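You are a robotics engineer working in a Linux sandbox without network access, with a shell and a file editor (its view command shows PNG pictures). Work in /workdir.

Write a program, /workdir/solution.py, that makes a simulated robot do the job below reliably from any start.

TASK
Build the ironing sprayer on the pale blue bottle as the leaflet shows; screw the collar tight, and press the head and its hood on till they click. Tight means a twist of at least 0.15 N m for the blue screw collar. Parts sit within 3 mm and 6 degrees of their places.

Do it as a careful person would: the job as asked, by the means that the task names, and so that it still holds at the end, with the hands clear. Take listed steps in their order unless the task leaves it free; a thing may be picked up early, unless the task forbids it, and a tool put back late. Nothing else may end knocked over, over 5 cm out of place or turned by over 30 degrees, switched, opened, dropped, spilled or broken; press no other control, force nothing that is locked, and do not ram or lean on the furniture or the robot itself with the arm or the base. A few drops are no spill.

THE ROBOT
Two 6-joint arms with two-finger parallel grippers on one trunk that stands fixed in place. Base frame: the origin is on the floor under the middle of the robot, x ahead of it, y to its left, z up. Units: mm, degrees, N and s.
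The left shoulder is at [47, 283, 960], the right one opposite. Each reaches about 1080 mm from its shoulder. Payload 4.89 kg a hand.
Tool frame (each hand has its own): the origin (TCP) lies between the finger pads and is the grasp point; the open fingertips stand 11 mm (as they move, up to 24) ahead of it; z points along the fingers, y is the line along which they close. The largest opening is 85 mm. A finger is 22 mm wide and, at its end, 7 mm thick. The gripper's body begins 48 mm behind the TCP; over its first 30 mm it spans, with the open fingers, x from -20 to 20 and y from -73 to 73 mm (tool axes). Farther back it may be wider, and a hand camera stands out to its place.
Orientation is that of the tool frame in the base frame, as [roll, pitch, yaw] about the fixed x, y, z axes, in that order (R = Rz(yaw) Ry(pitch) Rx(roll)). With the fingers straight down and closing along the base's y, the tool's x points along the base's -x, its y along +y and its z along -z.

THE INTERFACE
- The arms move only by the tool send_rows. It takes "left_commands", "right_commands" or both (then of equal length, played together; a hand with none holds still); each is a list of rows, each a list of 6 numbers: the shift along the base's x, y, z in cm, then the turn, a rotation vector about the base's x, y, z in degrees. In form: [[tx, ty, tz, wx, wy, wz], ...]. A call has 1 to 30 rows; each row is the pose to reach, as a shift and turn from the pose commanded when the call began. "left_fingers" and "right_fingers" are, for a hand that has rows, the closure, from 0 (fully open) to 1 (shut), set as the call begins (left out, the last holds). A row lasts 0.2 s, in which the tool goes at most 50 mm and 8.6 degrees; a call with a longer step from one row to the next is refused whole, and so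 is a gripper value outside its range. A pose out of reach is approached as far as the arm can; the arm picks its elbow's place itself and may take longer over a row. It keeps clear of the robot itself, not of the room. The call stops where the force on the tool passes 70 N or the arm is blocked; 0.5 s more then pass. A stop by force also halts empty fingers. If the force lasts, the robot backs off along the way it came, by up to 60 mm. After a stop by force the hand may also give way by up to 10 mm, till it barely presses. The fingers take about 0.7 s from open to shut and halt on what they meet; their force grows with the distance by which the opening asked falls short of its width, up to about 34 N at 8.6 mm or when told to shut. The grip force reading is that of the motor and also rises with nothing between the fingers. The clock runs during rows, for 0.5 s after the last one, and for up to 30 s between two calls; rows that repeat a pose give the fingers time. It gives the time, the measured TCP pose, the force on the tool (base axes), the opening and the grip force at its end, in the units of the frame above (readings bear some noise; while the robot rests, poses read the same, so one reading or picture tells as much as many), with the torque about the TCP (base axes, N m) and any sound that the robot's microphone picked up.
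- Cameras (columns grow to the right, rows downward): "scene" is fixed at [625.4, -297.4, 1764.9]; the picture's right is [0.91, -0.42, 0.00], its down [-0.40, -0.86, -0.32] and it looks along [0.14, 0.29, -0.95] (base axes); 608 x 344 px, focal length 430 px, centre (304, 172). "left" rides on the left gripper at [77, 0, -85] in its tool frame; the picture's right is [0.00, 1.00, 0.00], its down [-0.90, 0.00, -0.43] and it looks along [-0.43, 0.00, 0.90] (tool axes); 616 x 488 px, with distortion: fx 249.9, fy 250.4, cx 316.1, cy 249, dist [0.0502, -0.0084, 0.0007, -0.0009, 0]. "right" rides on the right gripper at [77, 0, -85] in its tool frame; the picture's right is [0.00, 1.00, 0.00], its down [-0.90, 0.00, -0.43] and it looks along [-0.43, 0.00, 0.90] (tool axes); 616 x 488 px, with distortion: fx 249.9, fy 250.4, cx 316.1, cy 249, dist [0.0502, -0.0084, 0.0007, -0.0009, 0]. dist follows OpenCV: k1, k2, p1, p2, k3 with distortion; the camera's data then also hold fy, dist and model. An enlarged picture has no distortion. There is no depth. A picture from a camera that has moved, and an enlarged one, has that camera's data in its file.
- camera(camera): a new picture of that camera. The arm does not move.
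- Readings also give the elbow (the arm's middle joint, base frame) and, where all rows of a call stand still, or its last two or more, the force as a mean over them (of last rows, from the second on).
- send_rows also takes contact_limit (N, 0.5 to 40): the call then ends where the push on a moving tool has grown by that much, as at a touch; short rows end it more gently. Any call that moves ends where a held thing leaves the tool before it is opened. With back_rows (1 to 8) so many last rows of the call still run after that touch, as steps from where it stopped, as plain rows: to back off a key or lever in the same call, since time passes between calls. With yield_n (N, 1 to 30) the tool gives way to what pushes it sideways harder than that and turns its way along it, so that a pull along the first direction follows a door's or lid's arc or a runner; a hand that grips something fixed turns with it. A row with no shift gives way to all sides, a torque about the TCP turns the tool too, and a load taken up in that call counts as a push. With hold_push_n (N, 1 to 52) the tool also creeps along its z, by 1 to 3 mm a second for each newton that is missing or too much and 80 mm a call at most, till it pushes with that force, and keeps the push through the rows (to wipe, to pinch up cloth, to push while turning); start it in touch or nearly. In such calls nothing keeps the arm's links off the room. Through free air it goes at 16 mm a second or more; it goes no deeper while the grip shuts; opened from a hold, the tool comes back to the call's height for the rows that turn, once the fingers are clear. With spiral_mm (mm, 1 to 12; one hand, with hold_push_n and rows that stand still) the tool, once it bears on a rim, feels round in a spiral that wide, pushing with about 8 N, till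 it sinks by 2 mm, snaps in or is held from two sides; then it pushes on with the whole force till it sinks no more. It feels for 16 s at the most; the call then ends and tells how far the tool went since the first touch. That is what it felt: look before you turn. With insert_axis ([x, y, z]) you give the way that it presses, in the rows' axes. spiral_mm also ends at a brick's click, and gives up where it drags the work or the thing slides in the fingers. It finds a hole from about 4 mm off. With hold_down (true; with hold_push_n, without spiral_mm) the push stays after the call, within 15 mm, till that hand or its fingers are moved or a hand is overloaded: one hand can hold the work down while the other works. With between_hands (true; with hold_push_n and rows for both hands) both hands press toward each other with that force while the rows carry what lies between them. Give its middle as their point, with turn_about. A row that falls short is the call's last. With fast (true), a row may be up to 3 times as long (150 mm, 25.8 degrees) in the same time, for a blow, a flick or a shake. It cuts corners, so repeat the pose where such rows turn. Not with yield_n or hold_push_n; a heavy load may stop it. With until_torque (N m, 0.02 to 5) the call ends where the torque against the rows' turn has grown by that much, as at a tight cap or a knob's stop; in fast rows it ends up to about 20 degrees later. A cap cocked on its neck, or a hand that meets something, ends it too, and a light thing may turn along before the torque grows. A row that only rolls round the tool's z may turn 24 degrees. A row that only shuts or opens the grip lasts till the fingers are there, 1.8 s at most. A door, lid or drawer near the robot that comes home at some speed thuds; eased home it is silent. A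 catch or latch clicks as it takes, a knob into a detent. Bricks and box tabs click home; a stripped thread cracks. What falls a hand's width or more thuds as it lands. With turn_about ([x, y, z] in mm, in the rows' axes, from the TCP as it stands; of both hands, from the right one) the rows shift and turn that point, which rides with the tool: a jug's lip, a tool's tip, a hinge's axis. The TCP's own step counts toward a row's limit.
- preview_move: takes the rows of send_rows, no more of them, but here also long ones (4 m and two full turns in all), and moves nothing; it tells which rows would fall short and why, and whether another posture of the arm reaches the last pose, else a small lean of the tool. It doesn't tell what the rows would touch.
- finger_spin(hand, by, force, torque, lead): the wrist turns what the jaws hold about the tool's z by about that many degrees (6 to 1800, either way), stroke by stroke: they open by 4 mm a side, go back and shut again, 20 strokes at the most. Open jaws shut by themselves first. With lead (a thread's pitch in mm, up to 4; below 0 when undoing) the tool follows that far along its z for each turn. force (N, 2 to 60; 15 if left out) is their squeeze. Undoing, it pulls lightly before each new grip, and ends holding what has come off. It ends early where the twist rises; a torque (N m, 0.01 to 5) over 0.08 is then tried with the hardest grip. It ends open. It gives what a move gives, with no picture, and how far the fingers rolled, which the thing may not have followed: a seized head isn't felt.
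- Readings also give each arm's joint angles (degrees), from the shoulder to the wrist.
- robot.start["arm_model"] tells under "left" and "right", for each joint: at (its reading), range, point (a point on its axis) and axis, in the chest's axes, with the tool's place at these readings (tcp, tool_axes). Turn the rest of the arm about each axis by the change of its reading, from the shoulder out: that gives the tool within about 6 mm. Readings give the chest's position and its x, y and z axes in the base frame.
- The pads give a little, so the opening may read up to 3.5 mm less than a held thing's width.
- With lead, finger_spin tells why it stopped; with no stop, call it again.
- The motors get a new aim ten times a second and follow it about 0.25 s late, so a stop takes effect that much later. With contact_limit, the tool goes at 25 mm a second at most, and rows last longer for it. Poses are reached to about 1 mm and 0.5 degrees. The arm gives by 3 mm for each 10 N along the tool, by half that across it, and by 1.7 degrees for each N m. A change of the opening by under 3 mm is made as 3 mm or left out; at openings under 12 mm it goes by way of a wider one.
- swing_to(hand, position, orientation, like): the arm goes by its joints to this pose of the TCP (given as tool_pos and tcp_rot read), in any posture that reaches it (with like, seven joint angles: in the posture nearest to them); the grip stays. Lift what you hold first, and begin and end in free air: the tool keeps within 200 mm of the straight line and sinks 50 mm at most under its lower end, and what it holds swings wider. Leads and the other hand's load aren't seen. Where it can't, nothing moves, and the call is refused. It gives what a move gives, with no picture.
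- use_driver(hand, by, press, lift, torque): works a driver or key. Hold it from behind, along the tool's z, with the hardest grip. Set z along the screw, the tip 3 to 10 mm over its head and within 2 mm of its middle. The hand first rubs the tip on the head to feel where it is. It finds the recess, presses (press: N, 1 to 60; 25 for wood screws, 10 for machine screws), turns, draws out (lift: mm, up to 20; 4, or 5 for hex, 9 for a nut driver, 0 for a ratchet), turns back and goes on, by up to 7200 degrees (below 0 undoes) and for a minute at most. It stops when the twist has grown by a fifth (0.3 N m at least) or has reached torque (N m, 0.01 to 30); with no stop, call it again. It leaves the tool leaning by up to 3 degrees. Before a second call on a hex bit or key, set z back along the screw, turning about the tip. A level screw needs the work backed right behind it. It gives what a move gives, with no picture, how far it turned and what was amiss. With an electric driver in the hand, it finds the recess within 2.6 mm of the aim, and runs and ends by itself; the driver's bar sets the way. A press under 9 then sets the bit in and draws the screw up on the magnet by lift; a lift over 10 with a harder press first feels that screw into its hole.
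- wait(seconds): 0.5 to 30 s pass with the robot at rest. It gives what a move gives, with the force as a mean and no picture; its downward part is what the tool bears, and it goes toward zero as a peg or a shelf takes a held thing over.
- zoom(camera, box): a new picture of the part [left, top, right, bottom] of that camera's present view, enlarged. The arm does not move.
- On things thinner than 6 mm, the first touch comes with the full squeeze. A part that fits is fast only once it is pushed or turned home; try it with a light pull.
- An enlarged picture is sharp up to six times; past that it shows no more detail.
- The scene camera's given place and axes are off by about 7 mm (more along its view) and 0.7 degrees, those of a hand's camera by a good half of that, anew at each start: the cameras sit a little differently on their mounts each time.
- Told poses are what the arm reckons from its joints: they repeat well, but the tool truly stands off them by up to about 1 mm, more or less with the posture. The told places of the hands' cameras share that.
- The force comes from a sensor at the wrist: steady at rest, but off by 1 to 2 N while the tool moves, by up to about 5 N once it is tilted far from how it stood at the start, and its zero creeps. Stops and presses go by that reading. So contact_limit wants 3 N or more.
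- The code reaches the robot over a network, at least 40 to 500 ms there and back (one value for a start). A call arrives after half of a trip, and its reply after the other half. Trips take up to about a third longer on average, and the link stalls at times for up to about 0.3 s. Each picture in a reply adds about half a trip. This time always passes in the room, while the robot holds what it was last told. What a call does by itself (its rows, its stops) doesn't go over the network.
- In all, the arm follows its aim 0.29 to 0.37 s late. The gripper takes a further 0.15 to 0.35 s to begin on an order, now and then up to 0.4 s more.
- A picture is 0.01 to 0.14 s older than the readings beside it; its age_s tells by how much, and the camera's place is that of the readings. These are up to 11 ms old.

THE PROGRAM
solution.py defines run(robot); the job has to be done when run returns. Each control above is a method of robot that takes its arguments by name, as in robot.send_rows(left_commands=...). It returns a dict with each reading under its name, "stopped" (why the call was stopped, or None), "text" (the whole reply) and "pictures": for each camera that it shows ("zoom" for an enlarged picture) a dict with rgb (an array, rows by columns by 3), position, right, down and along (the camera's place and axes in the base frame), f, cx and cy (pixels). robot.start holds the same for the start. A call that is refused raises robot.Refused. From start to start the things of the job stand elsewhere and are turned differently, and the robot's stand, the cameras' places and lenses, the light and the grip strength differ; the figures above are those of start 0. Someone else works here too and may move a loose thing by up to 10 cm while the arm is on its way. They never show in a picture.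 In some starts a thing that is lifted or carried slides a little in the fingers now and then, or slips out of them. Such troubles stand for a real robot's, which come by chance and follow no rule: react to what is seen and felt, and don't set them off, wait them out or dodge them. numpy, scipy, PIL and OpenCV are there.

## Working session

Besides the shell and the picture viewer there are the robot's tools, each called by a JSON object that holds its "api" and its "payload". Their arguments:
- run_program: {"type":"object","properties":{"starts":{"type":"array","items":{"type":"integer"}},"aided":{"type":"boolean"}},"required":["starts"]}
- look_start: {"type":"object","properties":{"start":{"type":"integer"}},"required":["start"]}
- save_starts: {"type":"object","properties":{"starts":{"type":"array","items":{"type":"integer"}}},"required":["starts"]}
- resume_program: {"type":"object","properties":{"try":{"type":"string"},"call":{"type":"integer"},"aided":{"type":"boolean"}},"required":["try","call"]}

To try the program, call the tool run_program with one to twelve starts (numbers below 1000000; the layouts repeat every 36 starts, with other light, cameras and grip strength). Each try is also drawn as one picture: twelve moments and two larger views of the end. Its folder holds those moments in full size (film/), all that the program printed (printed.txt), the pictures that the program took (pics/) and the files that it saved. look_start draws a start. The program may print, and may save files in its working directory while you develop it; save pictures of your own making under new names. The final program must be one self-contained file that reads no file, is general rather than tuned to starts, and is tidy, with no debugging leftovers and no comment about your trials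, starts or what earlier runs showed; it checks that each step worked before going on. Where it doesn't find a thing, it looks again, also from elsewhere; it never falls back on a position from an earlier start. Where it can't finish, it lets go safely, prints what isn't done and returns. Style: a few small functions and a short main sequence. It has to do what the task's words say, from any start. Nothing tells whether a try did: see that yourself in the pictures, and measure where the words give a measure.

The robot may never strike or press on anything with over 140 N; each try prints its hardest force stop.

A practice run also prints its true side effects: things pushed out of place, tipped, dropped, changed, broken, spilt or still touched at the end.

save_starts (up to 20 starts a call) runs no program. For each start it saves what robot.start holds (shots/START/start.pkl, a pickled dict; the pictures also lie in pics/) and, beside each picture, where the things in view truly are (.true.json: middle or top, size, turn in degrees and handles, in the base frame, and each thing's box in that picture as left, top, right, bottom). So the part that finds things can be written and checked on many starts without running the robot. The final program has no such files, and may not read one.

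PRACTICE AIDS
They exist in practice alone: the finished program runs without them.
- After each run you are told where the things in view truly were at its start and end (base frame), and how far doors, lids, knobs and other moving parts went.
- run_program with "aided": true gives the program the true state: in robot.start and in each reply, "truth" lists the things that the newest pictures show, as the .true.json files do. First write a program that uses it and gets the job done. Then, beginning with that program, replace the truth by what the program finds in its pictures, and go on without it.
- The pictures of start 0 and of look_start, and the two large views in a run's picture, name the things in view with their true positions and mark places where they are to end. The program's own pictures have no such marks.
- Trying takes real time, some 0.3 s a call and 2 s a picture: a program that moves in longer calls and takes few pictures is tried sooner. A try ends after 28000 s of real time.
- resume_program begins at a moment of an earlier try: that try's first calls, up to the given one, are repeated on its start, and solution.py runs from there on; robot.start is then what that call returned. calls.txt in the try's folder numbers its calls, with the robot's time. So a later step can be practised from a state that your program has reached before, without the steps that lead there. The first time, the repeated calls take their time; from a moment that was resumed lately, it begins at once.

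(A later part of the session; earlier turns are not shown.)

```bash
cd /workdir && sed -n 1,480p dev/b.py
```

```text
# ---------------------------------------------------------------- the arms

STRETCH = 803


class Hand:
    """One arm with its gripper and camera. It may hold a part: load is its grip on it, and ready tells
    whether the part can be mounted with that grip."""

    def __init__(self, robot, side):
        self.robot, self.side = robot, side
        self.sign = 1 if side == "left" else -1
        self.base = np.array(robot.start["chest position"]) + [60, 420 * self.sign, 0]
        self.parking = pose([460, 350 * self.sign, 1110], attitude(-40 * self.sign, -15))
        self.mount, self.bias = CAMERA, np.zeros(3)
        self.other, self.elbow_room = None, np.inf
        self.part, self.load, self.ready, self.clicked = None, None, False, False
        self.read(robot.start)
        self.aim = self.tool

    def read(self, reply):
        rotation = Rotation.from_euler("xyz", reply[self.side + "_tcp_rot"], degrees=True).as_matrix()
        self.tool = pose(reply[self.side + "_tool_pos"] + self.bias, rotation)
        self.twist = reply[self.side + "_torque"][2]
        self.width = reply[self.side + "_grip_width"]
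        self.text = reply["text"]

    def posture(self, tool):
        """The arm's heading, the way from its shoulder to its wrist, and the last joint's angle for a tool pose."""
        wrist = apply(tool, [0, 0, -242]) - self.base
        bearing = heading(wrist) + self.sign * np.degrees(np.arcsin(min(1, 134 / norm(wrist[:2]))))
        across = spin(bearing)[:, 1]
        link = np.cross(tool[:3, 2], across)
        link /= norm(link)
        wrist = wrist - 100 * link
        last = np.degrees(np.arctan2(np.cross(tool[:3, 0], -link) @ tool[:3, 2], -link @ tool[:3, 0]))
        return bearing, wrist - across * (wrist @ across), last

    def reaches(self, tool):
        _, wrist, last = self.posture(tool)
        return norm(wrist) < STRETCH and abs(last) < 169 and self.sign * (self.base + wrist)[1] < self.elbow_room

    def within_reach(self, tool):
        """The pose, drawn toward the shoulder if it lies too far out."""
        wrist = self.posture(tool)[1]
        return shifted(tool, -wrist * [1, 1, 0] * max(0, norm(wrist) - STRETCH - 9) * norm(wrist) / norm(wrist[:2]) ** 2)

    def yaw(self, tool):
        """The tool's yaw, counted on from the arm's heading so that it follows the last joint."""
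        bearing = self.posture(tool)[0]
        return bearing + wrap(heading(tool[:3, 1]) - 90 - bearing)

    def between(self, start, end, step):
        """Poses from start to end; the turn about the vertical goes the way the last joint allows."""
        yaws = self.yaw(start), self.yaw(end)
        leans = [spin(-yaw) @ tool[:3, :3] for yaw, tool in zip(yaws, (start, end))]
        swing, shift = turn_vector(leans[1] @ leans[0].T), end[:3, 3] - start[:3, 3]
        count = int(max(norm(shift) / step, np.hypot(yaws[1] - yaws[0], norm(swing)) / 7.5)) + 1
        poses = [self.within_reach(pose(start[:3, 3] + shift * k, spin(yaws[0] + (yaws[1] - yaws[0]) * k) @ turn(swing * k) @ leans[0]))
                 for k in np.arange(1, count + 1) / count]
        longest = max(norm(a[:3, 3] - b[:3, 3]) for a, b in zip([start] + poses, poses))
        return poses if longest < 48 or step < 3 else self.between(start, end, step * 0.7)

    def play(self, poses, **options):
        """Run through the poses. Returns whether a limit among the options ended the move."""
        for first in range(0, len(poses), 22):
            batch = poses[first:first + 22]
            rows = [[*(p[:3, 3] - self.aim[:3, 3]) / 10, *turn_vector(p[:3, :3] @ self.aim[:3, :3].T)] for p in batch]
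            reply = self.robot.send_rows(**{self.side + "_commands": np.round(rows, 4).tolist()}, **options)
            self.read(reply)
            stop = reply["stopped"]
            self.aim = self.tool if stop or "out of reach" in self.text else batch[-1]
            self.clicked |= "snap" in self.text
            if "thud" in self.text or stop and "asked" not in stop:
                raise Trouble(stop or "something fell")
            if stop:
                return True
        return False

    def move(self, *goals, step=36.0, **options):
        poses = [self.aim]
        for goal in goals:
            poses += self.between(poses[-1], self.within_reach(goal), step)
        return self.play(poses[1:] + poses[-1:], **options)

    def travel(self, goal, height=1000):
        """Go to a pose by way of the free air above the board."""
        self.move(*[raised(each, max(0, height - each[2, 3])) for each in (self.aim, goal)], goal)

    def park(self):
        if norm(self.aim - self.parking) > 1:
            self.travel(self.parking, 1030)

    def settle(self, goal):
        """Go to a pose close by and correct what the joints leave over."""
        self.move(goal, step=15)
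        for _ in range(2):
            error = np.r_[goal[:3, 3] - self.tool[:3, 3], turn_vector(goal[:3, :3] @ self.tool[:3, :3].T)]
            if norm(error[:3]) < 0.4 and norm(error[3:]) < 0.5:
                break
            self.play([nudged(self.aim, 0.8 * error)] * 2)

    def glide(self, goal, **options):
        """Move slowly from a settled pose, keeping its correction."""
        return self.move(shifted(self.aim, goal[:3, 3] - self.tool[:3, 3]), step=3, **options)

    def open_to(self, width):
        self.play([self.aim] * 2, **{self.side + "_fingers": float(np.clip(1 - width / 85.5, 0, 1))})

    def release(self, lift):
        """Open the fingers a little and go up."""
        self.part, self.load, self.ready = None, None, False
        self.open_to(self.width + 11)
        self.move(raised(self.aim, lift), step=15)

    def look(self, point, size):
        """A picture that shows at least `size` mm around the point."""
        seen = apply(inv(self.tool @ self.mount), point)
        u, v = np.array([316, 249]) + 250 * seen[:2] / seen[2]
        half = np.clip(250 * size / seen[2], 41, 244) * np.array([616 / 488, 1])
        u, v = np.clip([u, v], half, [616, 488] - half)
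        box = np.round([u - half[0], v - half[1], u + half[0], v + half[1]]).tolist()
        picture = self.robot.zoom(camera=self.side, box=box)["pictures"]["zoom"]
        axes = np.array([picture["right"], picture["down"], picture["along"]]).T
        tool = pose(self.tool[:3, 3], Rotation.from_matrix(axes @ CAMERA[:3, :3].T).as_matrix())
        screens = [(finger_shape(hand.width), hand.tool) for hand in (self, self.other)]
        return View(picture, tool, tool @ self.mount, screens)

    def look_with_both(self, point, size):
        return [self.look(point, size), self.other.look(point, size)]

    def vantage(self, point, yaw, lean, distance, above=0.0):
        """The tool pose from which the camera sees the point `above` degrees off its axis, away from the fingers."""
        rotation = attitude(yaw, lean)
        ray = apply(self.mount, distance * turn([above, 0, 0])[:, 2])
        return pose(np.asarray(point) - rotation @ ray, rotation)

    def toward(self, frame):
        return heading(frame[:3, 3] - self.base)

    def watch(self, rim, work_heading):
        """Stand off to the side of the other hand, which points along work_heading, and face the bottle's top."""
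        self.open_to(85.5)
        self.travel(self.vantage(apply(rim, [0, 0, 25]), work_heading - 95 * self.sign, -42, 285), 1030)


def calibrate(hand, rim):
    """Find how the hand's camera sits on its mount from several views of the bottle's rim. Returns the rim's pose."""
    views, values = [], np.zeros(9)
    for yaw, lean, distance, above in ((-45, -38, 190, 5), (0, -45, 170, 10), (45, -35, 280, 5), (130, 38, 260, 10),
                                       (155, 35, 170, -10), (155, 42, 280, -10)):
        hand.move(hand.vantage(rim[:3, 3], hand.toward(rim) + hand.sign * yaw, lean, distance, above))
        views.append(hand.look(rim[:3, 3], 32))

    def residuals(values):
        for view in views:
            view.camera = view.tool @ CAMERA @ nudged(pose(), values[:6])
        errors = [misfit(shifted(rim, values[6:]), view, match) for view, match in found]
        return np.r_[np.concatenate(errors), values[:3] / 4, values[3:6] / 0.4]

    for doubt, reach, fewest in ((5, 15, 3), (2, 4, 4), (1, 0, 5)):
        fits = [fit(NECK, [view], shifted(rim, values[6:]), [doubt] * 3 + [0] * 3, reach) for view in views]
        found = [(view, matches(NECK, seen, view, 0.2)) for view, (seen, score) in zip(views, fits) if score > 0.65]
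        if len(found) < fewest:
            raise Trouble("the bottle's neck is not seen clearly")
        values = least_squares(residuals, values, loss="soft_l1", f_scale=0.7).x
        residuals(values)
    hand.mount = CAMERA @ nudged(pose(), values[:6])
    return shifted(rim, values[6:])


@lru_cache(maxsize=None)
def gripper_points(width):
    """Points all over the gripper, its camera and its wrist (tool frame), as it opens by 9 mm from this width."""
    tip, half = fingertip(width), width / 2
    boxes = [(-11, 11, half, half + 12, tip - 38, tip), (-8, 8, half + 12, half + 18.5, tip - 38, tip - 5),
             (-19, 19, half, half + 34.5, tip - 50, tip - 34), (-20, 20, 0, half / 2 + 50, -50, tip - 50),
             (-20, 20, 0, half / 4 + 63, -95, -50), (-38, 38, 0, 38, -200, -95), (-50, 50, 0, 50, -290, -200),
             (38, 98, 0, 15, -125, -81), (-60, -28, 0, 24, -125, -78)]
    points = []
    for box in boxes:
        spacing = 4 if box[4] > -40 else 9
        axes = [np.linspace(low, high, int((high - low) / spacing) + 2) for low, high in zip(box[::2], box[1::2])]
        points.append(np.stack(np.meshgrid(*axes), axis=-1).reshape(-1, 3))
    points = np.vstack(points)
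    return np.vstack([points, points * [1, -1, 1]])


# ---------------------------------------------------------------- the parts and their board

MAT_HEIGHT = 762.0
RIM_HEIGHT = 124.5
ROD_TOP = 36.5
NOSE_HEADING = 89.0

# Hues as log(red / green) and log(blue / green), taken against the mat's own.
HUES = {"mat": (0, 0), "grey": (0.19, 0.04), "wood": (0.42, -0.22), "wood's edge": (0.2, -0.12), "pale": (-0.07, 0.17),
        "blue": (-0.2, 0.42), "green": (-0.42, -0.3), "red": (0.95, -0.06), "yellow": (0.34, -0.8)}

# The board's woodwork and the bottle, about the bottle's axis: x, y, half side, corner radius, top.
FIXTURES = [(0, 0, 42, 0, 28), (0, 0, 17, 12, 85), (0, 0, 0, 29, 102), (0, 0, 0, 16, 125), (-120, 110, 0, 11, 14),
            (-120, 175, 0, 15, 23), (-120, 240, 0, 8.5, 40), (-15, 120, 0, 4, 15), (-15, 185, 0, 4, 11),
            (-15, 250, 0, 12.5, 7), (-120, -110, 0, 6, 13), (-120, -269, 0, 8, 24), (-10, -137.5, 9, 0, 76), (-10, -205, 9, 0, 14)]
POST = block(-23.5, -5.5, 9, -63, 12.5)


Grip = namedtuple("Grip", "tool width")


def pad_grip(point, width, yaw, lean, pad=(-11, 0)):
    """The grip that lays a spot of the pads (across the finger, back from its tip) on a point."""
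    rotation = attitude(yaw, lean)
    return Grip(pose(np.asarray(point) - rotation @ [pad[0], 0, fingertip(width) - pad[1]], rotation), width)


def corner_grips(width, contact, *setbacks):
    """Grips on a round part with the pads' corners, which touch it from a given height up."""
    return [pad_grip([-back, 0, contact - back * np.tan(np.radians(lean))], width, 180, lean) for back in setbacks for lean in (35, 45)]


class Part:
    """look: its hue and range of shades. stand: its holder on the board, if it has one.
    seat: its place on the rim, or on the head for the head's own parts.
    rests: the ways in which it can lie on the mat, and grips: those that it is mounted with; the best come first."""

    def __init__(self, name, shape, look, stand, seat, squeeze, rests, grips):
        self.name, self.shape, (self.hue, self.shade) = name, shape, look
        self.stand, self.seat = stand and pose(stand, spin(90)), pose(seat)
        self.squeeze, self.grips = squeeze, grips
        grid = np.mgrid[-25:45:0.6, -18.3:18.4:0.6, -48.3:82:0.9].reshape(3, -1).T
        inside = grid[shape.holds(grid)]
        self.cloud = inside[np.random.default_rng(0).permutation(len(inside))[:3000]]
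        self.low, self.high = inside.min(axis=0), inside.max(axis=0)
        self.middle, self.size = (self.low + self.high) / 2, norm(self.high - self.low) / 2
        self.rests = [raised(rest, 0.3 - apply(rest, inside)[:, 2].min()) for rest in rests]
        self.round = isinstance(shape, (Lathe, Ball))

    def spins_freely(self, place):
        return self.round and abs(place[2, 2]) > 0.9

    def alike(self, place):
        """The poses that cannot be told from this one."""
        if self.spins_freely(place):
            return [place @ pose(rotation=spin(yaw)) for yaw in range(0, 360, 6)]
        return [place @ tipped(0, roll) for roll in range(0, 360, 90)] if self.shape is NOZZLE else [place]


DARK, ANY, LIGHT = (-3, -0.25), (-3, 3), (0.1, 3)
UP, OVER, SIDES = tipped(0), tipped(180), [tipped(0, 90), tipped(0, -90)]
seal = Part("seal", SEAL, ("grey", DARK), (-120, 110, 8), (0, 0, -6), 3, [UP, tipped(66), OVER], corner_grips(27.8, 3.8, 1.8))
barrel = Part("barrel", BARREL, ("grey", LIGHT), (-120, 175, 0), (0, 0, -46), 3, [UP, tipped(84), OVER], corner_grips(27.8, 46.8, 1.8, 8))
tube = Part("dip tube", TUBE, ("grey", LIGHT), (-120, 240, 0), (0, 0, -113.5), 3, [tipped(87)], corner_grips(13.1, 70.8, 2.6, 11))
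ball = Part("ball", BALL, ("grey", ANY), (-15, 120, 15.7), (0, 0, -36.8), 3, [UP], corner_grips(8.6, 1.1, 1.5) + corner_grips(8.6, 2.5, 1.5))
spring = Part("spring", SPRING, ("grey", ANY), (-15, 185, 0), (0, 0, -33.5), 3, [UP, tipped(90)], corner_grips(12.6, 15.1, 3, 8, 12))
piston = Part("piston", PISTON, ("green", ANY), (-15, 250, 0), (0, 0, -9.5), 3, [UP, tipped(95)], corner_grips(7.2, 33.8, 4, 11))
bush = Part("bush", BUSH, ("yellow", ANY), (-120, -110, 8), (0, 0, 1), 3, [UP, OVER], corner_grips(27.8, 2.8, 1.8))
collar = Part("collar", COLLAR, ("blue", ANY), None, (0, 0, -9.5), 3, [UP, tipped(90), OVER], corner_grips(35.8, 7, 2, 7))
head = Part("head", HEAD, ("grey", LIGHT), (-120, -269, 14), (0, 0, 25.5), 8, [UP, *SIDES, tipped(-90), OVER],
            [pad_grip([0, 0, 18.3], 18, 180, 45, (0, 9))])
trigger = Part("trigger", TRIGGER, ("blue", ANY), (-10, -123.5, 63.5), (21.2, 0, 17.8), 6, [tipped(-82), *SIDES, tipped(99)],
               [pad_grip([7.5, 0, 0.9], 16, 180, 45), pad_grip([11.6, 0, -11], 16, 0, 45)])
nozzle = Part("nozzle", NOZZLE, ("red", ANY), (-10, -214.4, 22), (26.3, 0, 17.8), 6, [UP, tipped(90), tipped(-90)],
              [pad_grip([13.5, 0, -4], 16, 180, 45)])
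hood = Part("hood", HOOD, ("blue", ANY), None, (-4, 0, 8), 8, [UP, *SIDES, tipped(90), tipped(-90), OVER],
            [pad_grip([-1, 0, 15], 25, 180, 45, (0, 9))])
PARTS = [seal, barrel, tube, ball, spring, piston, bush, collar, head, trigger, nozzle, hood]


class Ground:
    """A height map of what stands on the board, to tell how much room a gripper or a part has."""

    def __init__(self, board, points):
        self.board = board
        heights = np.full((800, 1400), -50, "f4")
        np.maximum.at(heights, self.cells(points), points[:, 2])
        discs = {gap: cv2.getStructuringElement(cv2.MORPH_ELLIPSE, (2 * gap + 3,) * 2) for gap in (1, 2, 3, 5, 8)}
        self.levels = {gap: np.maximum(cv2.dilate(heights, disc) + gap, 0.8) for gap, disc in discs.items()}

    @staticmethod
    def cells(points):
        return tuple(np.clip(np.rint(points[:, :2]).astype(int) + [500, 700], 0, [799, 1399]).T)

    def room(self, frame, points):
        points = apply(inv(self.board) @ frame, points)
        cells = self.cells(points)
        return max([gap for gap, heights in self.levels.items() if (points[:, 2] > heights[cells]).all()], default=0)


class Bench:
    """The two arms, the board (origin under the bottle's axis) and what is known of the parts: where each was last seen,
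    which may have fallen over, how far those on the nose stand forward, and the steps done."""

    def __init__(self, robot):
        self.left, self.right = self.hands = Hand(robot, "left"), Hand(robot, "right")
        self.left.other, self.right.other = self.right, self.left
        self.board, self.places, self.upset, self.slack, self.done = None, {}, set(), {}, []

    @property
    def rim(self):
        return raised(self.board, RIM_HEIGHT)

    @property
    def mounted(self):
        return [part for part in PARTS if any(step.part is part for step in self.done)]

    def hands_near(self, part):
        """Both hands, the one on the part's side first."""
        return self.hands[::1 if (inv(self.board) @ self.places.get(part, self.board))[1, 3] > -20 else -1]

    def on_stand(self, part):
        return part.stand is not None and norm((self.places[part] - self.board @ part.stand)[:3, 3]) < 5

    def ground(self, but):
        """Everything but one part and the holder that it sits on."""
        grid = np.mgrid[-40:41, -40:41].reshape(2, -1).T
        points = [apply(inv(self.board) @ place, part.cloud) for part, place in self.places.items() if part is not but]
        for x, y, half, radius, top in FIXTURES:
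            if not (self.on_stand(but) and norm(but.stand[:2, 3] - [x, y]) < 20):
                inside = grid[norm(np.maximum(abs(grid) - half, 0), axis=1) <= radius]
                points.append(np.c_[inside + [x, y], np.full(len(inside), top)])
        return Ground(self.board, np.vstack(points))

    def stack(self):
        """The neck with what shows of the round parts on it."""
        shown = [part for part in self.mounted if part in (seal, barrel, piston, bush, collar)]
        return Group(NECK, *[(part.shape, part.seat) for part in shown])


# ---------------------------------------------------------------- finding things

def mat_pixels(view):
    red, green, blue = cv2.GaussianBlur(view.image, (0, 0), 1.5).transpose(2, 0, 1)
    mask = (2 * green - red - blue > 0.16) & (green - red > 0.03) & (green - blue > 0.03)
    _, labels, stats, _ = cv2.connectedComponentsWithStats(cv2.morphologyEx(mask.astype("u1"), cv2.MORPH_OPEN, np.ones((5, 5))))
    return np.isin(labels, 1 + np.flatnonzero(stats[1:, 4] > 0.1 * stats[1:, 4].max(initial=0)))


def find_board(bench):
    """Find the green mat, then the bottle on it, and set both cameras and arms by the bottle's rim."""
    for x, y in ((800, 60), (720, 0), (880, 120)):
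        points = []
        for hand in bench.hands:
            spot = [x, y + 220 * hand.sign, MAT_HEIGHT]
            hand.move(hand.vantage(spot, 0, -5, 520, 15))
            view = hand.look(spot, 1000)
            points += view.point(np.argwhere(mat_pixels(view))[::7, ::-1], MAT_HEIGHT)[:, :2].tolist()
        middle, sides, angle = cv2.minAreaRect(np.float32(points or [[0, 0]]))
        if abs(np.sort(sides) - [335, 895]).max() > 35:
            continue
        rim = pose([*middle, MAT_HEIGHT], spin((angle + 45) % 90 - 45)) @ pose([45, 0, RIM_HEIGHT])
        bench.left.elbow_room = rim[1, 3] + 490
        try:
            bench.right.park()
            rim = calibrate(bench.left, rim)
            bench.left.park()
            bench.right.bias += (rim - calibrate(bench.right, rim))[:3, 3]
            bench.right.park()
        except Trouble:
            continue
        bench.board = raised(rim, -RIM_HEIGHT)
        return [survey(bench, hand) for hand in bench.hands]
    raise Trouble("the board with the bottle is not seen")


def patches(view, board):
    """Patches on the mat that are not of its colour: (hue, shade, pixels)."""
    colour = view.image - np.median(view.image[mat_pixels(view)], axis=0)
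    nearest = norm((colour[..., ::2] - colour[..., 1:2])[:, :, None] - np.array([*HUES.values()]), axis=-1).argmin(axis=-1)

    def level(height):
        return apply(inv(board), view.point(np.mgrid[:616, :488].T, board[2, 3] + height))[..., :2]

    on_mat = (abs(level(0) + [45, 0]) < [160, 444]).all(axis=-1)
    for height, radius in ((40, 28), (65, 28), (90, 28), (125, 22), (165, 30)):
        on_mat &= norm(level(height), axis=-1) > radius
    for index, hue in enumerate(HUES):
        mask = cv2.morphologyEx(((nearest == index) & on_mat).astype("u1"), cv2.MORPH_OPEN, np.ones((3, 3)))
        count, labels, stats, _ = cv2.connectedComponentsWithStats(mask)
        for label in range(1, count):
            if 20 < stats[label, 4] < 9000 and any(part.hue == hue for part in PARTS):
                yield hue, colour[labels == label].mean(), np.argwhere(labels == label)[:, ::-1]


def silhouette(view, part, place):
    """The pixels that a part covers."""
    pixels = np.rint(view.project(apply(place, part.cloud))).astype(int)
    corner = pixels.min(axis=0) - 4
    mask = np.zeros(pixels.max(axis=0) - corner + 5, "u1")
    mask[tuple((pixels - corner).T)] = 1
    return np.argwhere(cv2.morphologyEx(mask, cv2.MORPH_CLOSE, np.ones((4, 4)))) + corner


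def overlap(pixels, others):
    shared = len(np.intersect1d(pixels @ [1, 4096], others @ [1, 4096], assume_unique=True))
    return shared / (len(pixels) + len(others) - shared)


def explanations(bench, view, pixels, part):
    """How well the part, on its holder or loose on the mat, would account for a patch: (merit, pose)."""
    if part.stand is not None:
        yield 1.6 * overlap(silhouette(view, part, bench.board @ part.stand), pixels), bench.board @ part.stand
    for rest in part.rests if part in bench.upset else [rest for rest in part.rests if tilt(rest) < 1]:
        for yaw in [0] if part.spins_freely(rest) else range(0, 360, 15):
            place = bench.board @ pose(rotation=spin(yaw)) @ rest
            height = apply(place, part.middle)[2]
            middle = view.point(pixels.mean(axis=0), height)
            place = shifted(place, middle - apply(place, part.middle))
            covered = silhouette(view, part, place)
            slip = np.rint(pixels.mean(axis=0) - covered.mean(axis=0)).astype(int)
            yield overlap(covered + slip, pixels), shifted(place, middle - view.point(covered.mean(axis=0), height))


def sightings(bench, view):
    """For each loose part, the poses in which it accounts for a patch about as well as any part does; the best first."""
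    seen = {part: [] for part in PARTS if part not in bench.mounted}
    for hue, shade, pixels in patches(view, bench.board):
        options = [(merit, place, part) for part in seen if part.hue == hue and part.shade[0] < shade < part.shade[1]
                   for merit, place in explanations(bench, view, pixels, part)]
        least = max([0.55] + [merit - 0.15 for merit, _, _ in options])
        for merit, place, part in options:
            if merit > least:
                seen[part].append((merit, place))
    return {part: sorted(ranked, key=lambda each: -each[0]) for part, ranked in seen.items() if ranked}


def survey(bench, hand, shift=(0, 0)):
    """Look over the hand's half of the board and note where the loose parts are. Returns their sightings."""
    spot = apply(bench.board, [-70, 185 * hand.sign, 0])
    hand.other.park()
    hand.travel(shifted(hand.vantage(spot, 0, -10, 400, 15), [shift[0], shift[1] * hand.sign, 0]), 1030)
    seen = sightings(bench, hand.look(spot, 215))
    bench.places.update({part: ranked[0][1] for part, ranked in seen.items() if ranked[0][0] > 0.75})
    return seen


def fit_loose(part, shape, views, place, reach):
    """Fit a part that rests on the mat or on its holder."""
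    lying = tilt(place) > 1
    return fit(shape, views, place, [3, 3, 0.5 * lying, 1.5 * lying, 1.5 * lying, 0 if part.spins_freely(place) else 5], reach)


def inspect(hand, part, places):
    """Decide between poses of a part by close looks from two sides. Returns the best with its score."""
    middle, views = apply(places[0], part.middle), []
    for swing, lean in ((-50, -12), (50, -12)):
        hand.travel(hand.vantage(middle, hand.toward(places[0]) + swing, lean, 260))
        views.append(hand.look(middle, part.size + 10))
    return max([fit_loose(part, part.shape, views, place, 5) for place in places], key=lambda each: each[1])


def find(bench, part):
    """Look for a part, from other places too if need be, and note its pose."""
    hands = bench.hands_near(part)
    for shift in ((0, 0), (0, 0), (110, -120), (-40, 70)):
        for hand in hands:
            ranked = survey(bench, hand, shift).get(part, [])
            places = [place for merit, place in ranked[:24] if merit > ranked[0][0] - 0.12]
            if places:
                place, score = inspect(hand, part, places) if len(places) > 1 or ranked[0][0] < 0.8 else (places[0], 1)
                if score > 0.45:
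                    bench.places[part] = place
                    return
        bench.upset.add(part)
    raise Trouble(f"the {part.name} was not found")


# ---------------------------------------------------------------- picking up

def best_grip(ground, places, choices):
    """Of the choices (hand, grip), the earlier preferred, and of a part's poses: those with the most room, or None."""
    options = []
    for rank, (hand, grip) in enumerate(choices):
        for place in places:
            tool = place @ grip.tool
            if abs(tool[2, 1]) < 0.12 and hand.reaches(tool) and hand.reaches(raised(tool, 45)):
                room = ground.room(tool, gripper_points(grip.width))
                awkward = abs(wrap(heading(tool[:2, 2] + 0.01 * tool[:2, 0]) - hand.toward(place))) / 200
                if room and norm(apply(tool, [0, 0, -200]) - hand.other.parking[:3, 3]) > 300:
                    options.append((room - 4 * rank / len(choices) - awkward, hand, grip, place))
    return max(options, key=lambda option: option[0])[1:] if options else None
```

```bash
cd /workdir && sed -n 481,973p dev/b.py
```

```text
def is_held(hand, width):
    return abs(hand.width + 0.2 - width) < 2.2


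def check_hold(hand, width):
    if not is_held(hand, width):
        raise Trouble("the part is not in the fingers as it should be")


def take(bench, part, hand, grip, place):
    """Close in on a part, grip it and lift it."""
    pegged = part is trigger and bench.on_stand(part)
    hand.other.park()
    hand.open_to(grip.width + 22)
    hand.travel(raised(place @ grip.tool, 42))
    view = hand.look(apply(place, part.middle), min(part.size + 6, 36))
    place, score = fit_loose(part, Group(TRIGGER, POST) if pegged else part.shape, [view], place, 6)
    if score < 0.45:
        raise Trouble(f"the {part.name} is not where it was seen")
    goal = place @ grip.tool
    hand.open_to(grip.width + 9)
    hand.settle(raised(goal, 30))
    if hand.glide(goal, contact_limit=5):
        raise Trouble(f"the fingers met something beside the {part.name}")
    hand.settle(goal)
    hand.open_to(grip.width - part.squeeze)
    check_hold(hand, grip.width)
    hand.part, hand.load = part, grip
    if pegged:
        hand.move(shifted(hand.aim, 16 * place[:3, 0]), step=3)
    hand.move(raised(hand.aim, 45), step=12)
    check_hold(hand, grip.width)


def free_spot(bench, ground, side):
    """An empty spot on the mat, as near as may be to a handy one on the given side."""
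    grid = np.mgrid[-1:1.01:0.04, -1:1.01:0.04].reshape(2, -1).T
    disc = np.c_[grid, np.ones(len(grid))][norm(grid, axis=1) <= 1]
    spots = sorted(np.mgrid[-165:-40:15, -390:391:15].reshape(2, -1).T, key=lambda spot: norm(spot - [-150, side]))
    for radius in (60, 45, 30):
        for spot in spots[:200]:
            if ground.room(bench.board @ pose([*spot, 0]), disc * [radius, radius, 2]):
                return bench.board @ pose([*spot, 0])
    raise Trouble("there is no free spot on the mat")


def let_go(bench, hand, lift):
    bench.places[hand.part] = held_pose(hand)
    hand.release(lift)


def set_down(bench, hand, place):
    hand.travel(raised(place @ hand.load.tool, 15))
    hand.glide(raised(place @ hand.load.tool, -0.5), contact_limit=3)
    let_go(bench, hand, 50)


def put_aside(bench, hand):
    """Set what the hand holds, if anything, on a free spot."""
    if hand.load:
        place = pose(free_spot(bench, bench.ground(hand.part), 200 * hand.sign)[:3, 3], held_pose(hand)[:3, :3])
        points = np.vstack([hand.part.cloud, apply(hand.load.tool, gripper_points(hand.load.width))])
        set_down(bench, hand, raised(place, -(points @ place[2, :3]).min()))


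def pinches(part, rests):
    """Grips across a part whose fingertips clear the mat in each of these resting poses."""
    down, grips = -sum(rest[2, :3] for rest in rests), []
    anchors = [part.cloud.mean(axis=0)]
    if all(part.spins_freely(rest) for rest in rests):
        anchors += [np.array([x, 0, max(part.high[2] - 4, 0)]) for x in (0, 7, -7)]
    for axis in np.eye(3)[[1] if part.round else [1, 0, 2]]:
        if norm(down) > 0.9 and all(abs(rest[2, :3] @ axis) < 0.18 for rest in rests):
            for anchor, lean, across in product(anchors, (0, 10, -10, 22, -22, 35, -35), (axis, -axis)):
                along = turn(axis * lean) @ (down - axis * (down @ axis))
                along /= norm(along)
                frame = pose(anchor + 6 * along, np.c_[np.cross(across, along), across, along])
                for rest in rests * 2:
                    frame = shifted(frame, rest[2, :3] * max(0, 2 - apply(rest @ frame, [[11, 0, 0], [-11, 0, 0]])[:, 2].min()))
                x, y, z = apply(inv(frame), part.cloud).T
                between = y[(abs(x) < 11) & (z < 0)]
                if len(between) > 0.12 * len(y):
                    width = np.ptp(between) + 0.6
                    grips.append(Grip(frame @ pose([0, (between.min() + between.max()) / 2, -fingertip(width)]), width))
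    return grips


def reposition(bench, part, working):
    """Set a part down in the open, tipped and turned toward a pose in which one of the working grips can take it."""
    ground, start = bench.ground(part), bench.places[part]
    spot = free_spot(bench, ground, 0 if part is trigger else 200 * working[0][0].sign)
    for rest in part.rests:
        goals = [spot @ pose(rotation=spin(yaw)) @ rest for yaw in range(0, 360, 12)]
        goals = [shifted(goal, (spot[:3, 3] - apply(goal, part.middle)) * [1, 1, 0]) for goal in goals]
        goals = [goal for goal in goals if best_grip(ground, [goal], working)] or goals
        choices = list(product(bench.hands_near(part), pinches(part, [raised(start, -bench.board[2, 3]), rest])))
        choice = best_grip(ground, part.alike(start), [each for each in choices if best_grip(ground, goals, [each])])
        if choice:
            take(bench, part, *choice)
            hand, grip, goal = best_grip(ground, goals[len(goals) // 2:][:1], [choice[:2]]) or best_grip(ground, goals, [choice[:2]])
            return set_down(bench, hand, goal)
    raise Trouble(f"there is no room to grip the {part.name}")


def pick(bench, part, working):
    """Find a part and take it in one of the working grips, given as (hand, grip). Returns the hand."""
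    for hand in bench.hands:
        if hand.part is part and hand.ready:
            return hand
        put_aside(bench, hand)
    for _ in range(4):
        find(bench, part)
        choice = best_grip(bench.ground(part), part.alike(bench.places[part]), working())
        if choice:
            take(bench, part, *choice)
            choice[0].ready = True
            return choice[0]
        reposition(bench, part, working())
    raise Trouble(f"the {part.name} cannot be gripped")


def held_pose(hand):
    return hand.tool @ inv(hand.load.tool)


def measure_held(hand, part, screens):
    """See with both cameras how the part sits in the fingers by now: it may have slid or swung between the pads."""
    check_hold(hand, hand.load.width)
    views = hand.look_with_both(apply(held_pose(hand), part.middle), part.size + 8)
    pads, fits = pose([0, 0, fingertip(hand.width) - 5]), []
    for swing in (0, 5, -5, 10, -10, 16, -16):
        held = tipped(swing) @ inv(hand.load.tool @ pads)
        give = [2, 0.3, 2, 0, 0, 0] if part is ball else [2, 0.3, 2, 0.7, 2.5, 0.7]
        place, score = fit(Group((part.shape, held)), views, hand.tool @ pads, give, 7, screens, hand.tool[:3, :3])
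        fits.append((score - abs(swing) / 150, inv(place @ held) @ hand.tool))
        if score > 0.6:
            break
    score, tool = max(fits, key=lambda each: each[0])
    if score < 0.3:
        hand.ready = False
        raise Trouble(f"the {part.name} is not seen in the fingers")
    hand.load = Grip(tool, hand.load.width)


# ---------------------------------------------------------------- the round parts

def find_axis(bench, hand, part):
    """How far the bottle's top has moved in its pocket, by the camera of the hand that holds the part."""
    view = hand.look(apply(bench.rim, [0, 0, 15 * (piston in bench.mounted)]), 27)
    rim, score = fit(bench.stack(), [view], bench.rim, [2, 2, 0, 0, 0, 0], 5, [(part.shape, held_pose(hand))])
    if score < 0.3:
        raise Trouble("the bottle's top is not seen")
    return rim[:3, 3] - bench.rim[:3, 3]


def line_up(bench, hand, part, above, standoff):
    """Look at the bottle's top and at the held part from beside `above`, then hold the part there, on the axis."""
    carry_to(bench, hand, above @ pose([-standoff, 0, 6]))
    offset = find_axis(bench, hand, part)
    measure_held(hand, part, [(bench.stack(), bench.rim)])
    start = shifted(above, offset) @ hand.load.tool
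    hand.move(raised(start, 6))
    hand.settle(start)


def carry_to(bench, hand, place):
    """Carry the held part to a pose near the bottle, and bring the other hand's camera to bear."""
    hand.travel(place @ hand.load.tool, 1010)
    hand.other.watch(bench.rim, heading(hand.tool[:3, 2]))


def lower_in(bench, part):
    """Bring a round part over the neck, lower it as far as the fingers can go, and let it sink home."""
    flat = 6 if barrel in bench.mounted else 3 * (seal in bench.mounted)
    clear = 4 + (ROD_TOP if piston in bench.mounted else flat)
    above = {hand: raised(bench.rim, clear) @ pose(rotation=spin(hand.toward(bench.rim) - 5 * hand.sign)) for hand in bench.hands}
    hand = pick(bench, part, lambda: [(hand, grip) for hand in bench.hands_near(part) for grip in part.grips
                                      if hand.reaches(raised(above[hand], 6) @ grip.tool)])
    line_up(bench, hand, part, above[hand], 38)
    fingers = apply(hand.load.tool, gripper_points(hand.load.width))[:, 2].min()
    depth = -3 if part is collar else max(flat + 1 - fingers, part.seat[2, 3] - 1)
    hand.glide(raised(hand.tool, depth - clear), contact_limit=3.5)
    if held_pose(hand)[2, 3] - bench.rim[2, 3] > depth + 2.5 + 3 * (part is collar):
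        raise Trouble(f"the {part.name} does not go in")
    check_hold(hand, hand.load.width)
    let_go(bench, hand, 45)
    confirm(bench, hand, part)


def round_part_seated(bench, hand, part):
    """Whether a round part lies in its place; one that sinks out of sight must have left the barrel's mouth clear."""
    seat = bench.rim if part is collar else bench.rim @ part.seat
    bench.places[part] = seat
    if part in (tube, ball, spring):
        return fit(BARREL, [hand.look(bench.rim[:3, 3], 18)], bench.rim @ barrel.seat, [1, 1, 0, 0, 0, 0], 3)[1] > 0.7
    views = hand.look_with_both(apply(seat, [0, 0, part.high[2] - 6]), 26)
    place, score = fit(part.shape, views, seat, [1, 1, 2, 2, 2, 0], 4, [(bench.stack(), bench.rim)])
    return score > 0.4 and abs(place[2, 3] - seat[2, 3]) < 2 + (part is collar) and tilt(place) < 5


def confirm(bench, hand, part):
    """Check that a part is in its place, with a second look from elsewhere if the first leaves doubt."""
    if not round_part_seated(bench, hand, part):
        hand.travel(hand.vantage(bench.rim[:3, 3], hand.toward(bench.rim) + 170 * hand.sign, 30, 230))
        if not round_part_seated(bench, hand, part):
            raise Trouble(f"the {part.name} is not seen in its place")


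def screw_collar(bench, part):
    """Turn the collar stroke by stroke until a slow stroke meets well over the twist asked for."""
    hand = min(bench.hands, key=lambda hand: norm((bench.rim[:3, 3] - hand.base)[:2]))
    toward, height, stiff = hand.toward(bench.rim), 0.0, False

    def at(yaw, height):
        return pose(apply(bench.rim, [0, 0, height + 28.5]), attitude(toward + yaw, -35))

    sweep = next((yaw for yaw in (45, 40, 35, 30) if hand.reaches(at(yaw, 20)) and hand.reaches(at(-yaw, 20))), 20)
    hand.other.watch(bench.rim, toward - 10 * hand.sign)
    hand.open_to(47)
    hand.travel(at(sweep, 30))
    for stroke in range(36):
        if stroke % 3 == 0 or stiff:
            height = collar_height(bench, [hand.other.look(apply(bench.rim, [0, 0, height + 10]), 30)], height)
        hand.open_to(47)
        hand.settle(at(sweep, height))
        hand.open_to(28)
        check_hold(hand, 35.8)
        if stiff and hand.play([at(sweep - yaw, height) for yaw in np.arange(1.5, 33, 1.5)], until_torque=0.27):
            break
        height = max(height - sweep / 60, part.seat[2, 3])
        stiff = not stiff and hand.move(at(-sweep, height), until_torque=0.27)
    else:
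        raise Trouble("the collar does not get tight")
    hand.move(raised(pose(at(0, height)[:3, 3], spin(3) @ hand.tool[:3, :3]), -6), step=1.5, contact_limit=5)
    hand.release(45)
    if abs(collar_height(bench, hand.look_with_both(bench.rim[:3, 3], 30), height) - part.seat[2, 3]) > 2:
        raise Trouble("the collar is stuck before it is down")


def collar_height(bench, views, guess):
    seen, score = fit(COLLAR, views, raised(bench.rim, guess), [1, 1, 2, 1, 1, 0], 4)
    if score < 0.35:
        raise Trouble("the collar is not seen")
    return seen[2, 3] - bench.rim[2, 3]


# ---------------------------------------------------------------- the head and its parts

def head_pose(bench, yaw):
    return pose(apply(bench.rim, head.seat[:3, 3]), spin(yaw))


def working_heading(bench):
    """The heading for the nose, as near the leaflet's as the right arm's reach allows with some to spare."""
    tools = [pose([46, 0, 18]) @ nozzle.grips[0].tool, pose([50, 0, 18]) @ trigger.grips[0].tool]
    for yaw in np.arange(NOSE_HEADING, 20, -3):
        if all(bench.right.reaches(head_pose(bench, yaw + 2) @ tool) for tool in tools):
            break
    return yaw


def nose_heading(bench):
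    return heading(bench.places[head][:3, 0])


def press_till_click(bench, hand, stroke):
    """Press the held part along a stroke until it is hard to move, ease off, and let go if it has clicked."""
    start, hand.clicked = hand.tool, False
    hand.move(shifted(hand.aim, stroke), step=2, contact_limit=26)
    hand.move(pose(hand.tool[:3, 3] + [0, 0, 1], start[:3, :3]), step=4)
    if not hand.clicked:
        raise Trouble(f"the {hand.part.name} does not click on")
    let_go(bench, hand, 40)


def riders(bench):
    """The parts that sit loosely on the nose."""
    return [part for part in (trigger, nozzle) if part in bench.mounted]


def head_group(bench, parts):
    """The head, with its hood once that is on, and these parts on its nose."""
    body = Group(HEAD, (HOOD, hood.seat)) if hood in bench.mounted else HEAD
    return Group(body, *[(part.shape, shifted(part.seat, [bench.slack[part], 0, 0])) for part in parts])


def measure_head(bench, hand, screens=()):
    """Note where the head, which can swivel and nod, is just now, and how far the parts on its nose stand forward.
    A part that is missing from it has to be put on again."""
    views = hand.look_with_both(apply(bench.places[head], [12, 0, 16]), 44)
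    whole, give, fits, along = head_group(bench, riders(bench)), [1.5, 1.5, 1, 2, 2, 4], [], {}
    changes = sorted(product((0, 3, -3, 7, -7, 12, -12), (0, 3, -3, 6.5, 10)), key=norm)
    for start in [bench.places[head]] + [head_pose(bench, nose_heading(bench) + swivel) @ tipped(nod) for swivel, nod in changes]:
        fits.append(fit(whole, views, start, give, 4, screens))
        if fits[-1][1] > 0.66:
            break
    place = max(fits, key=lambda each: each[1])[0]
    members = {part: (shape, place @ seat) for part, (shape, seat) in zip([head, *riders(bench)], whole.members)}
    for part, (shape, guess) in members.items():
        others = [member for each, member in members.items() if each is not part]
        found, score = fit(shape, views, guess, [3, 0.3, 0.3, 0.3, 1, 0.3], 10, [*screens, *others], place[:3, :3])
        if score < 0.35:
            bench.done = [step for step in bench.done if step.part is not part or part is head]
            raise Trouble(f"the {part.name} is not seen in its place")
        along[part] = (inv(place) @ found)[0, 3]
    bench.slack.update({part: along[part] - along[head] - part.seat[0, 3] for part in riders(bench)})
    bench.places[head] = fit(head_group(bench, riders(bench)), views, place @ pose([along[head], 0, 0]), give, 0, screens)[0]


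def check_head(bench):
    """Measure the head from above and from the side."""
    hand = bench.left if bench.left.load else bench.right
    yaw = hand.toward(bench.rim) - 40 * hand.sign
    hand.travel(hand.vantage(apply(bench.places[head], [10, 0, 18]), yaw, -20, 235, 16), 1030)
    hand.other.watch(bench.rim, yaw - 15 * hand.sign)
    measure_head(bench, hand)


def handle_head(bench, grips, opening, goal):
    """Grip the head where it is, with a free hand that can reach it, and bring it to a pose."""
    start = bench.places[head]
    for grip, hand in product(grips, bench.hands[::-1]):
        tools = [raised(place, lift) @ grip.tool for place in (start, goal) for lift in (40, 0)]
        if not hand.load and all(map(hand.reaches, tools)) and abs(hand.yaw(tools[1]) - hand.yaw(tools[3])) < 120:
            break
    else:
        raise Trouble("the head is out of reach")
    hand.other.park()
    hand.open_to(opening)
    hand.travel(tools[0], 1030)
    hand.glide(tools[1], contact_limit=5)
    hand.settle(tools[1])
    hand.open_to(grip.width - 5)
    change = np.r_[(goal - start)[:3, 3], turn_vector(goal[:3, :3] @ start[:3, :3].T)]
    hand.move(*[nudged(start, k * change) @ grip.tool for k in np.linspace(0, 1, int(norm(change) / 3) + 2)])
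    hand.settle(tools[3])
    hand.release(45)
    bench.places[head] = goal
    check_head(bench)


def set_straight(bench, yaw, tolerance):
    """Check the head. Drive trigger and nozzle home by a lengthwise squeeze if need be, and set the head upright
    with its nose at this heading."""
    check_head(bench)
    goal, back = head_pose(bench, yaw), 25.5 if hood in bench.mounted else 20
    width, leans = 25 if hood in bench.mounted else 18, (35, 15, -15, -35)
    for _ in range(2):
        if nozzle in bench.mounted and bench.slack[nozzle] > tolerance / 2:
            middle = [(46 + bench.slack[nozzle] - back) / 2, 0, 18]
            handle_head(bench, [pad_grip(middle, 46 + back, side, lean, (0, 6)) for lean in leans for side in (90, -90)],
                        85.5, bench.places[head])
    for extra in (0, 0, 0, 1.5):
        if norm(turn_vector(goal[:3, :3] @ bench.places[head][:3, :3].T)) < tolerance + extra:
            return
        handle_head(bench, [pad_grip([-3, 0, 19], width, side, lean, (0, 8)) for lean in leans for side in (180, 0)], width + 12, goal)
    raise Trouble("the head does not stay straight")


def press_head(bench, part):
    """Set the head on the piston's rod and press it down until it clicks."""
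    hand = pick(bench, part, lambda: [(bench.right, part.grips[0])])
    seat = head_pose(bench, working_heading(bench))
    line_up(bench, hand, part, raised(seat, ROD_TOP + 4 - part.seat[2, 3]), 65)
    press_till_click(bench, hand, [0, 0, -36])
    bench.places[part] = seat


def offset_on_head(bench, hand, part):
    """Measure the head and the held part; returns the part's offset from its place, in the head's axes."""
    measure_head(bench, hand, [(part.shape, held_pose(hand))])
    measure_held(hand, part, [(head_group(bench, riders(bench)), bench.places[head])])
    return (inv(bench.places[head] @ part.seat) @ held_pose(hand))[:3, 3]


def off_seat(bench, hand, part, offset):
    """The tool pose that holds the part at an offset from its place on the head."""
    return bench.places[head] @ part.seat @ pose(offset) @ hand.load.tool


def bring_to_head(bench, part, lead):
    """Pick up a part and hold it at the offset `lead` from its place on the head. Returns the hand."""
    set_straight(bench, working_heading(bench), 4.5)
    hand = pick(bench, part, lambda: list(zip((bench.right, bench.left), part.grips)))
    height = 62 if part is trigger else 35
    carry_to(bench, hand, bench.places[head] @ part.seat @ pose([65 * hand.sign, 0, height]))
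    offset_on_head(bench, hand, part)
    hand.move(off_seat(bench, hand, part, [lead[0], 0, height + 8]), off_seat(bench, hand, part, lead), step=15)
    return hand


def bottle_lean(bench, hand):
    """How far forward, along the nose, the bottle leans at the height of the head."""
    seat, axes = bench.rim @ collar.seat, spin(nose_heading(bench))
    place, _ = fit(COLLAR, [hand.look(apply(bench.rim, [0, 0, 5]), 40)], seat, [3, 0.3, 0.3, 0, 1, 0], 12, axes=axes)
    return 1.3 * (place - seat)[:3, 3] @ axes[:, 0]


def slide_on(bench, part):
    """Slide the trigger or the nozzle along the nose in stages. Where it catches the bottle tips: back off and aim anew."""
    gap = 44.5 - part.low[0] - part.seat[0, 3]
    hand = bring_to_head(bench, part, [gap + 3, 0, 0])
    upright, aims = bottle_lean(bench, hand.other), [(0, 0.4), (-0.4, 0.9), (0.4, 0), (0, 1.3), (0, -0.3)]
    try:
        for stage in range(10):
            x, y, z = offset_on_head(bench, hand, part)
            if x < gap - 3 and np.hypot(y, z) > 2.5:
                break
            if x < 0.7 * stage:
                bench.slack[part] = x
                return let_go(bench, hand, 35)
            if x > gap - 3:
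                hand.settle(off_seat(bench, hand, part, [gap, *aims[0]]))
            x = gap - 7.5 if x > gap - 3 else max(x - 12, -0.7)
            hand.glide(off_seat(bench, hand, part, [x, *aims[0]]), contact_limit=5)
            tipping = upright - bottle_lean(bench, hand.other)
            if tipping > 0.7:
                hand.glide(shifted(hand.tool, bench.places[head][:3, 0] * (tipping + 3 * (tipping > 1.5))))
                aims = aims[1:] + aims[:1]
        raise Trouble(f"the {part.name} does not go onto the nose")
    finally:
        if hand.load:
            x = (inv(bench.places[head] @ part.seat) @ held_pose(hand))[0, 3]
            hand.glide(shifted(hand.tool, bench.places[head][:3, 0] * (gap + 3 - x)))


def press_hood(bench, part):
    """Lower the hood a little behind its place so that its back wall clears the head, draw it forward and press."""
    hand = bring_to_head(bench, part, [-1.5, 0, 25])
    offset_on_head(bench, hand, part)
    hand.settle(off_seat(bench, hand, part, [-1.6, 0, 21]))
    hand.glide(off_seat(bench, hand, part, [-1.6, 0, 9]), contact_limit=4)
    hand.glide(off_seat(bench, hand, part, [0.2, 0, 5]), contact_limit=4)
    press_till_click(bench, hand, -26 * bench.places[head][:3, 2])


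def square_up(bench, part):
    set_straight(bench, NOSE_HEADING, 2.5)


# ---------------------------------------------------------------- the job

Step = namedtuple("Step", "name action part")
STEPS = [*[Step(f"put on the {part.name}", lower_in, part) for part in PARTS[:8]],
         Step("screw the collar tight", screw_collar, collar), Step("press on the head", press_head, head),
         Step("slide on the trigger", slide_on, trigger), Step("slide on the nozzle", slide_on, nozzle),
         Step("press on the hood", press_hood, hood), Step("set the head straight", square_up, head)]


def stand_back(bench, giving_up):
    """Take both hands clear. A held part stays in the hand as long as it may yet be mounted."""
    for hand in bench.hands:
        if not (hand.load and is_held(hand, hand.load.width)):
            hand.release(30)
        elif giving_up or not hand.ready:
            put_aside(bench, hand)
    for hand in bench.hands:
        hand.park()


def succeeds(robot, action, *arguments):
    try:
        action(*arguments)
        return True
    except (Trouble, robot.Refused) as trouble:
        print("Trouble:", trouble)
        return False


def run(robot):
    bench = Bench(robot)
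    if not succeeds(robot, find_board, bench):
        return print("Not done: the bottle was not found, so nothing is built.")
    work(robot, bench)


def work(robot, bench):
    troubles = Counter()
    while todo := [step for step in STEPS if step not in bench.done]:
        step = todo[0]
        if succeeds(robot, step.action, bench, step.part):
            bench.done.append(step)
            continue
        troubles[step] += 1
        bench.upset.add(step.part)
        any(succeeds(robot, stand_back, bench, troubles[step] == 7) for _ in range(2))
        if troubles[step] == 7:
            return print("Not done:", "; ".join(step.name for step in todo))
    for hand in bench.hands:
        hand.park()
    print("The sprayer is built.")
```

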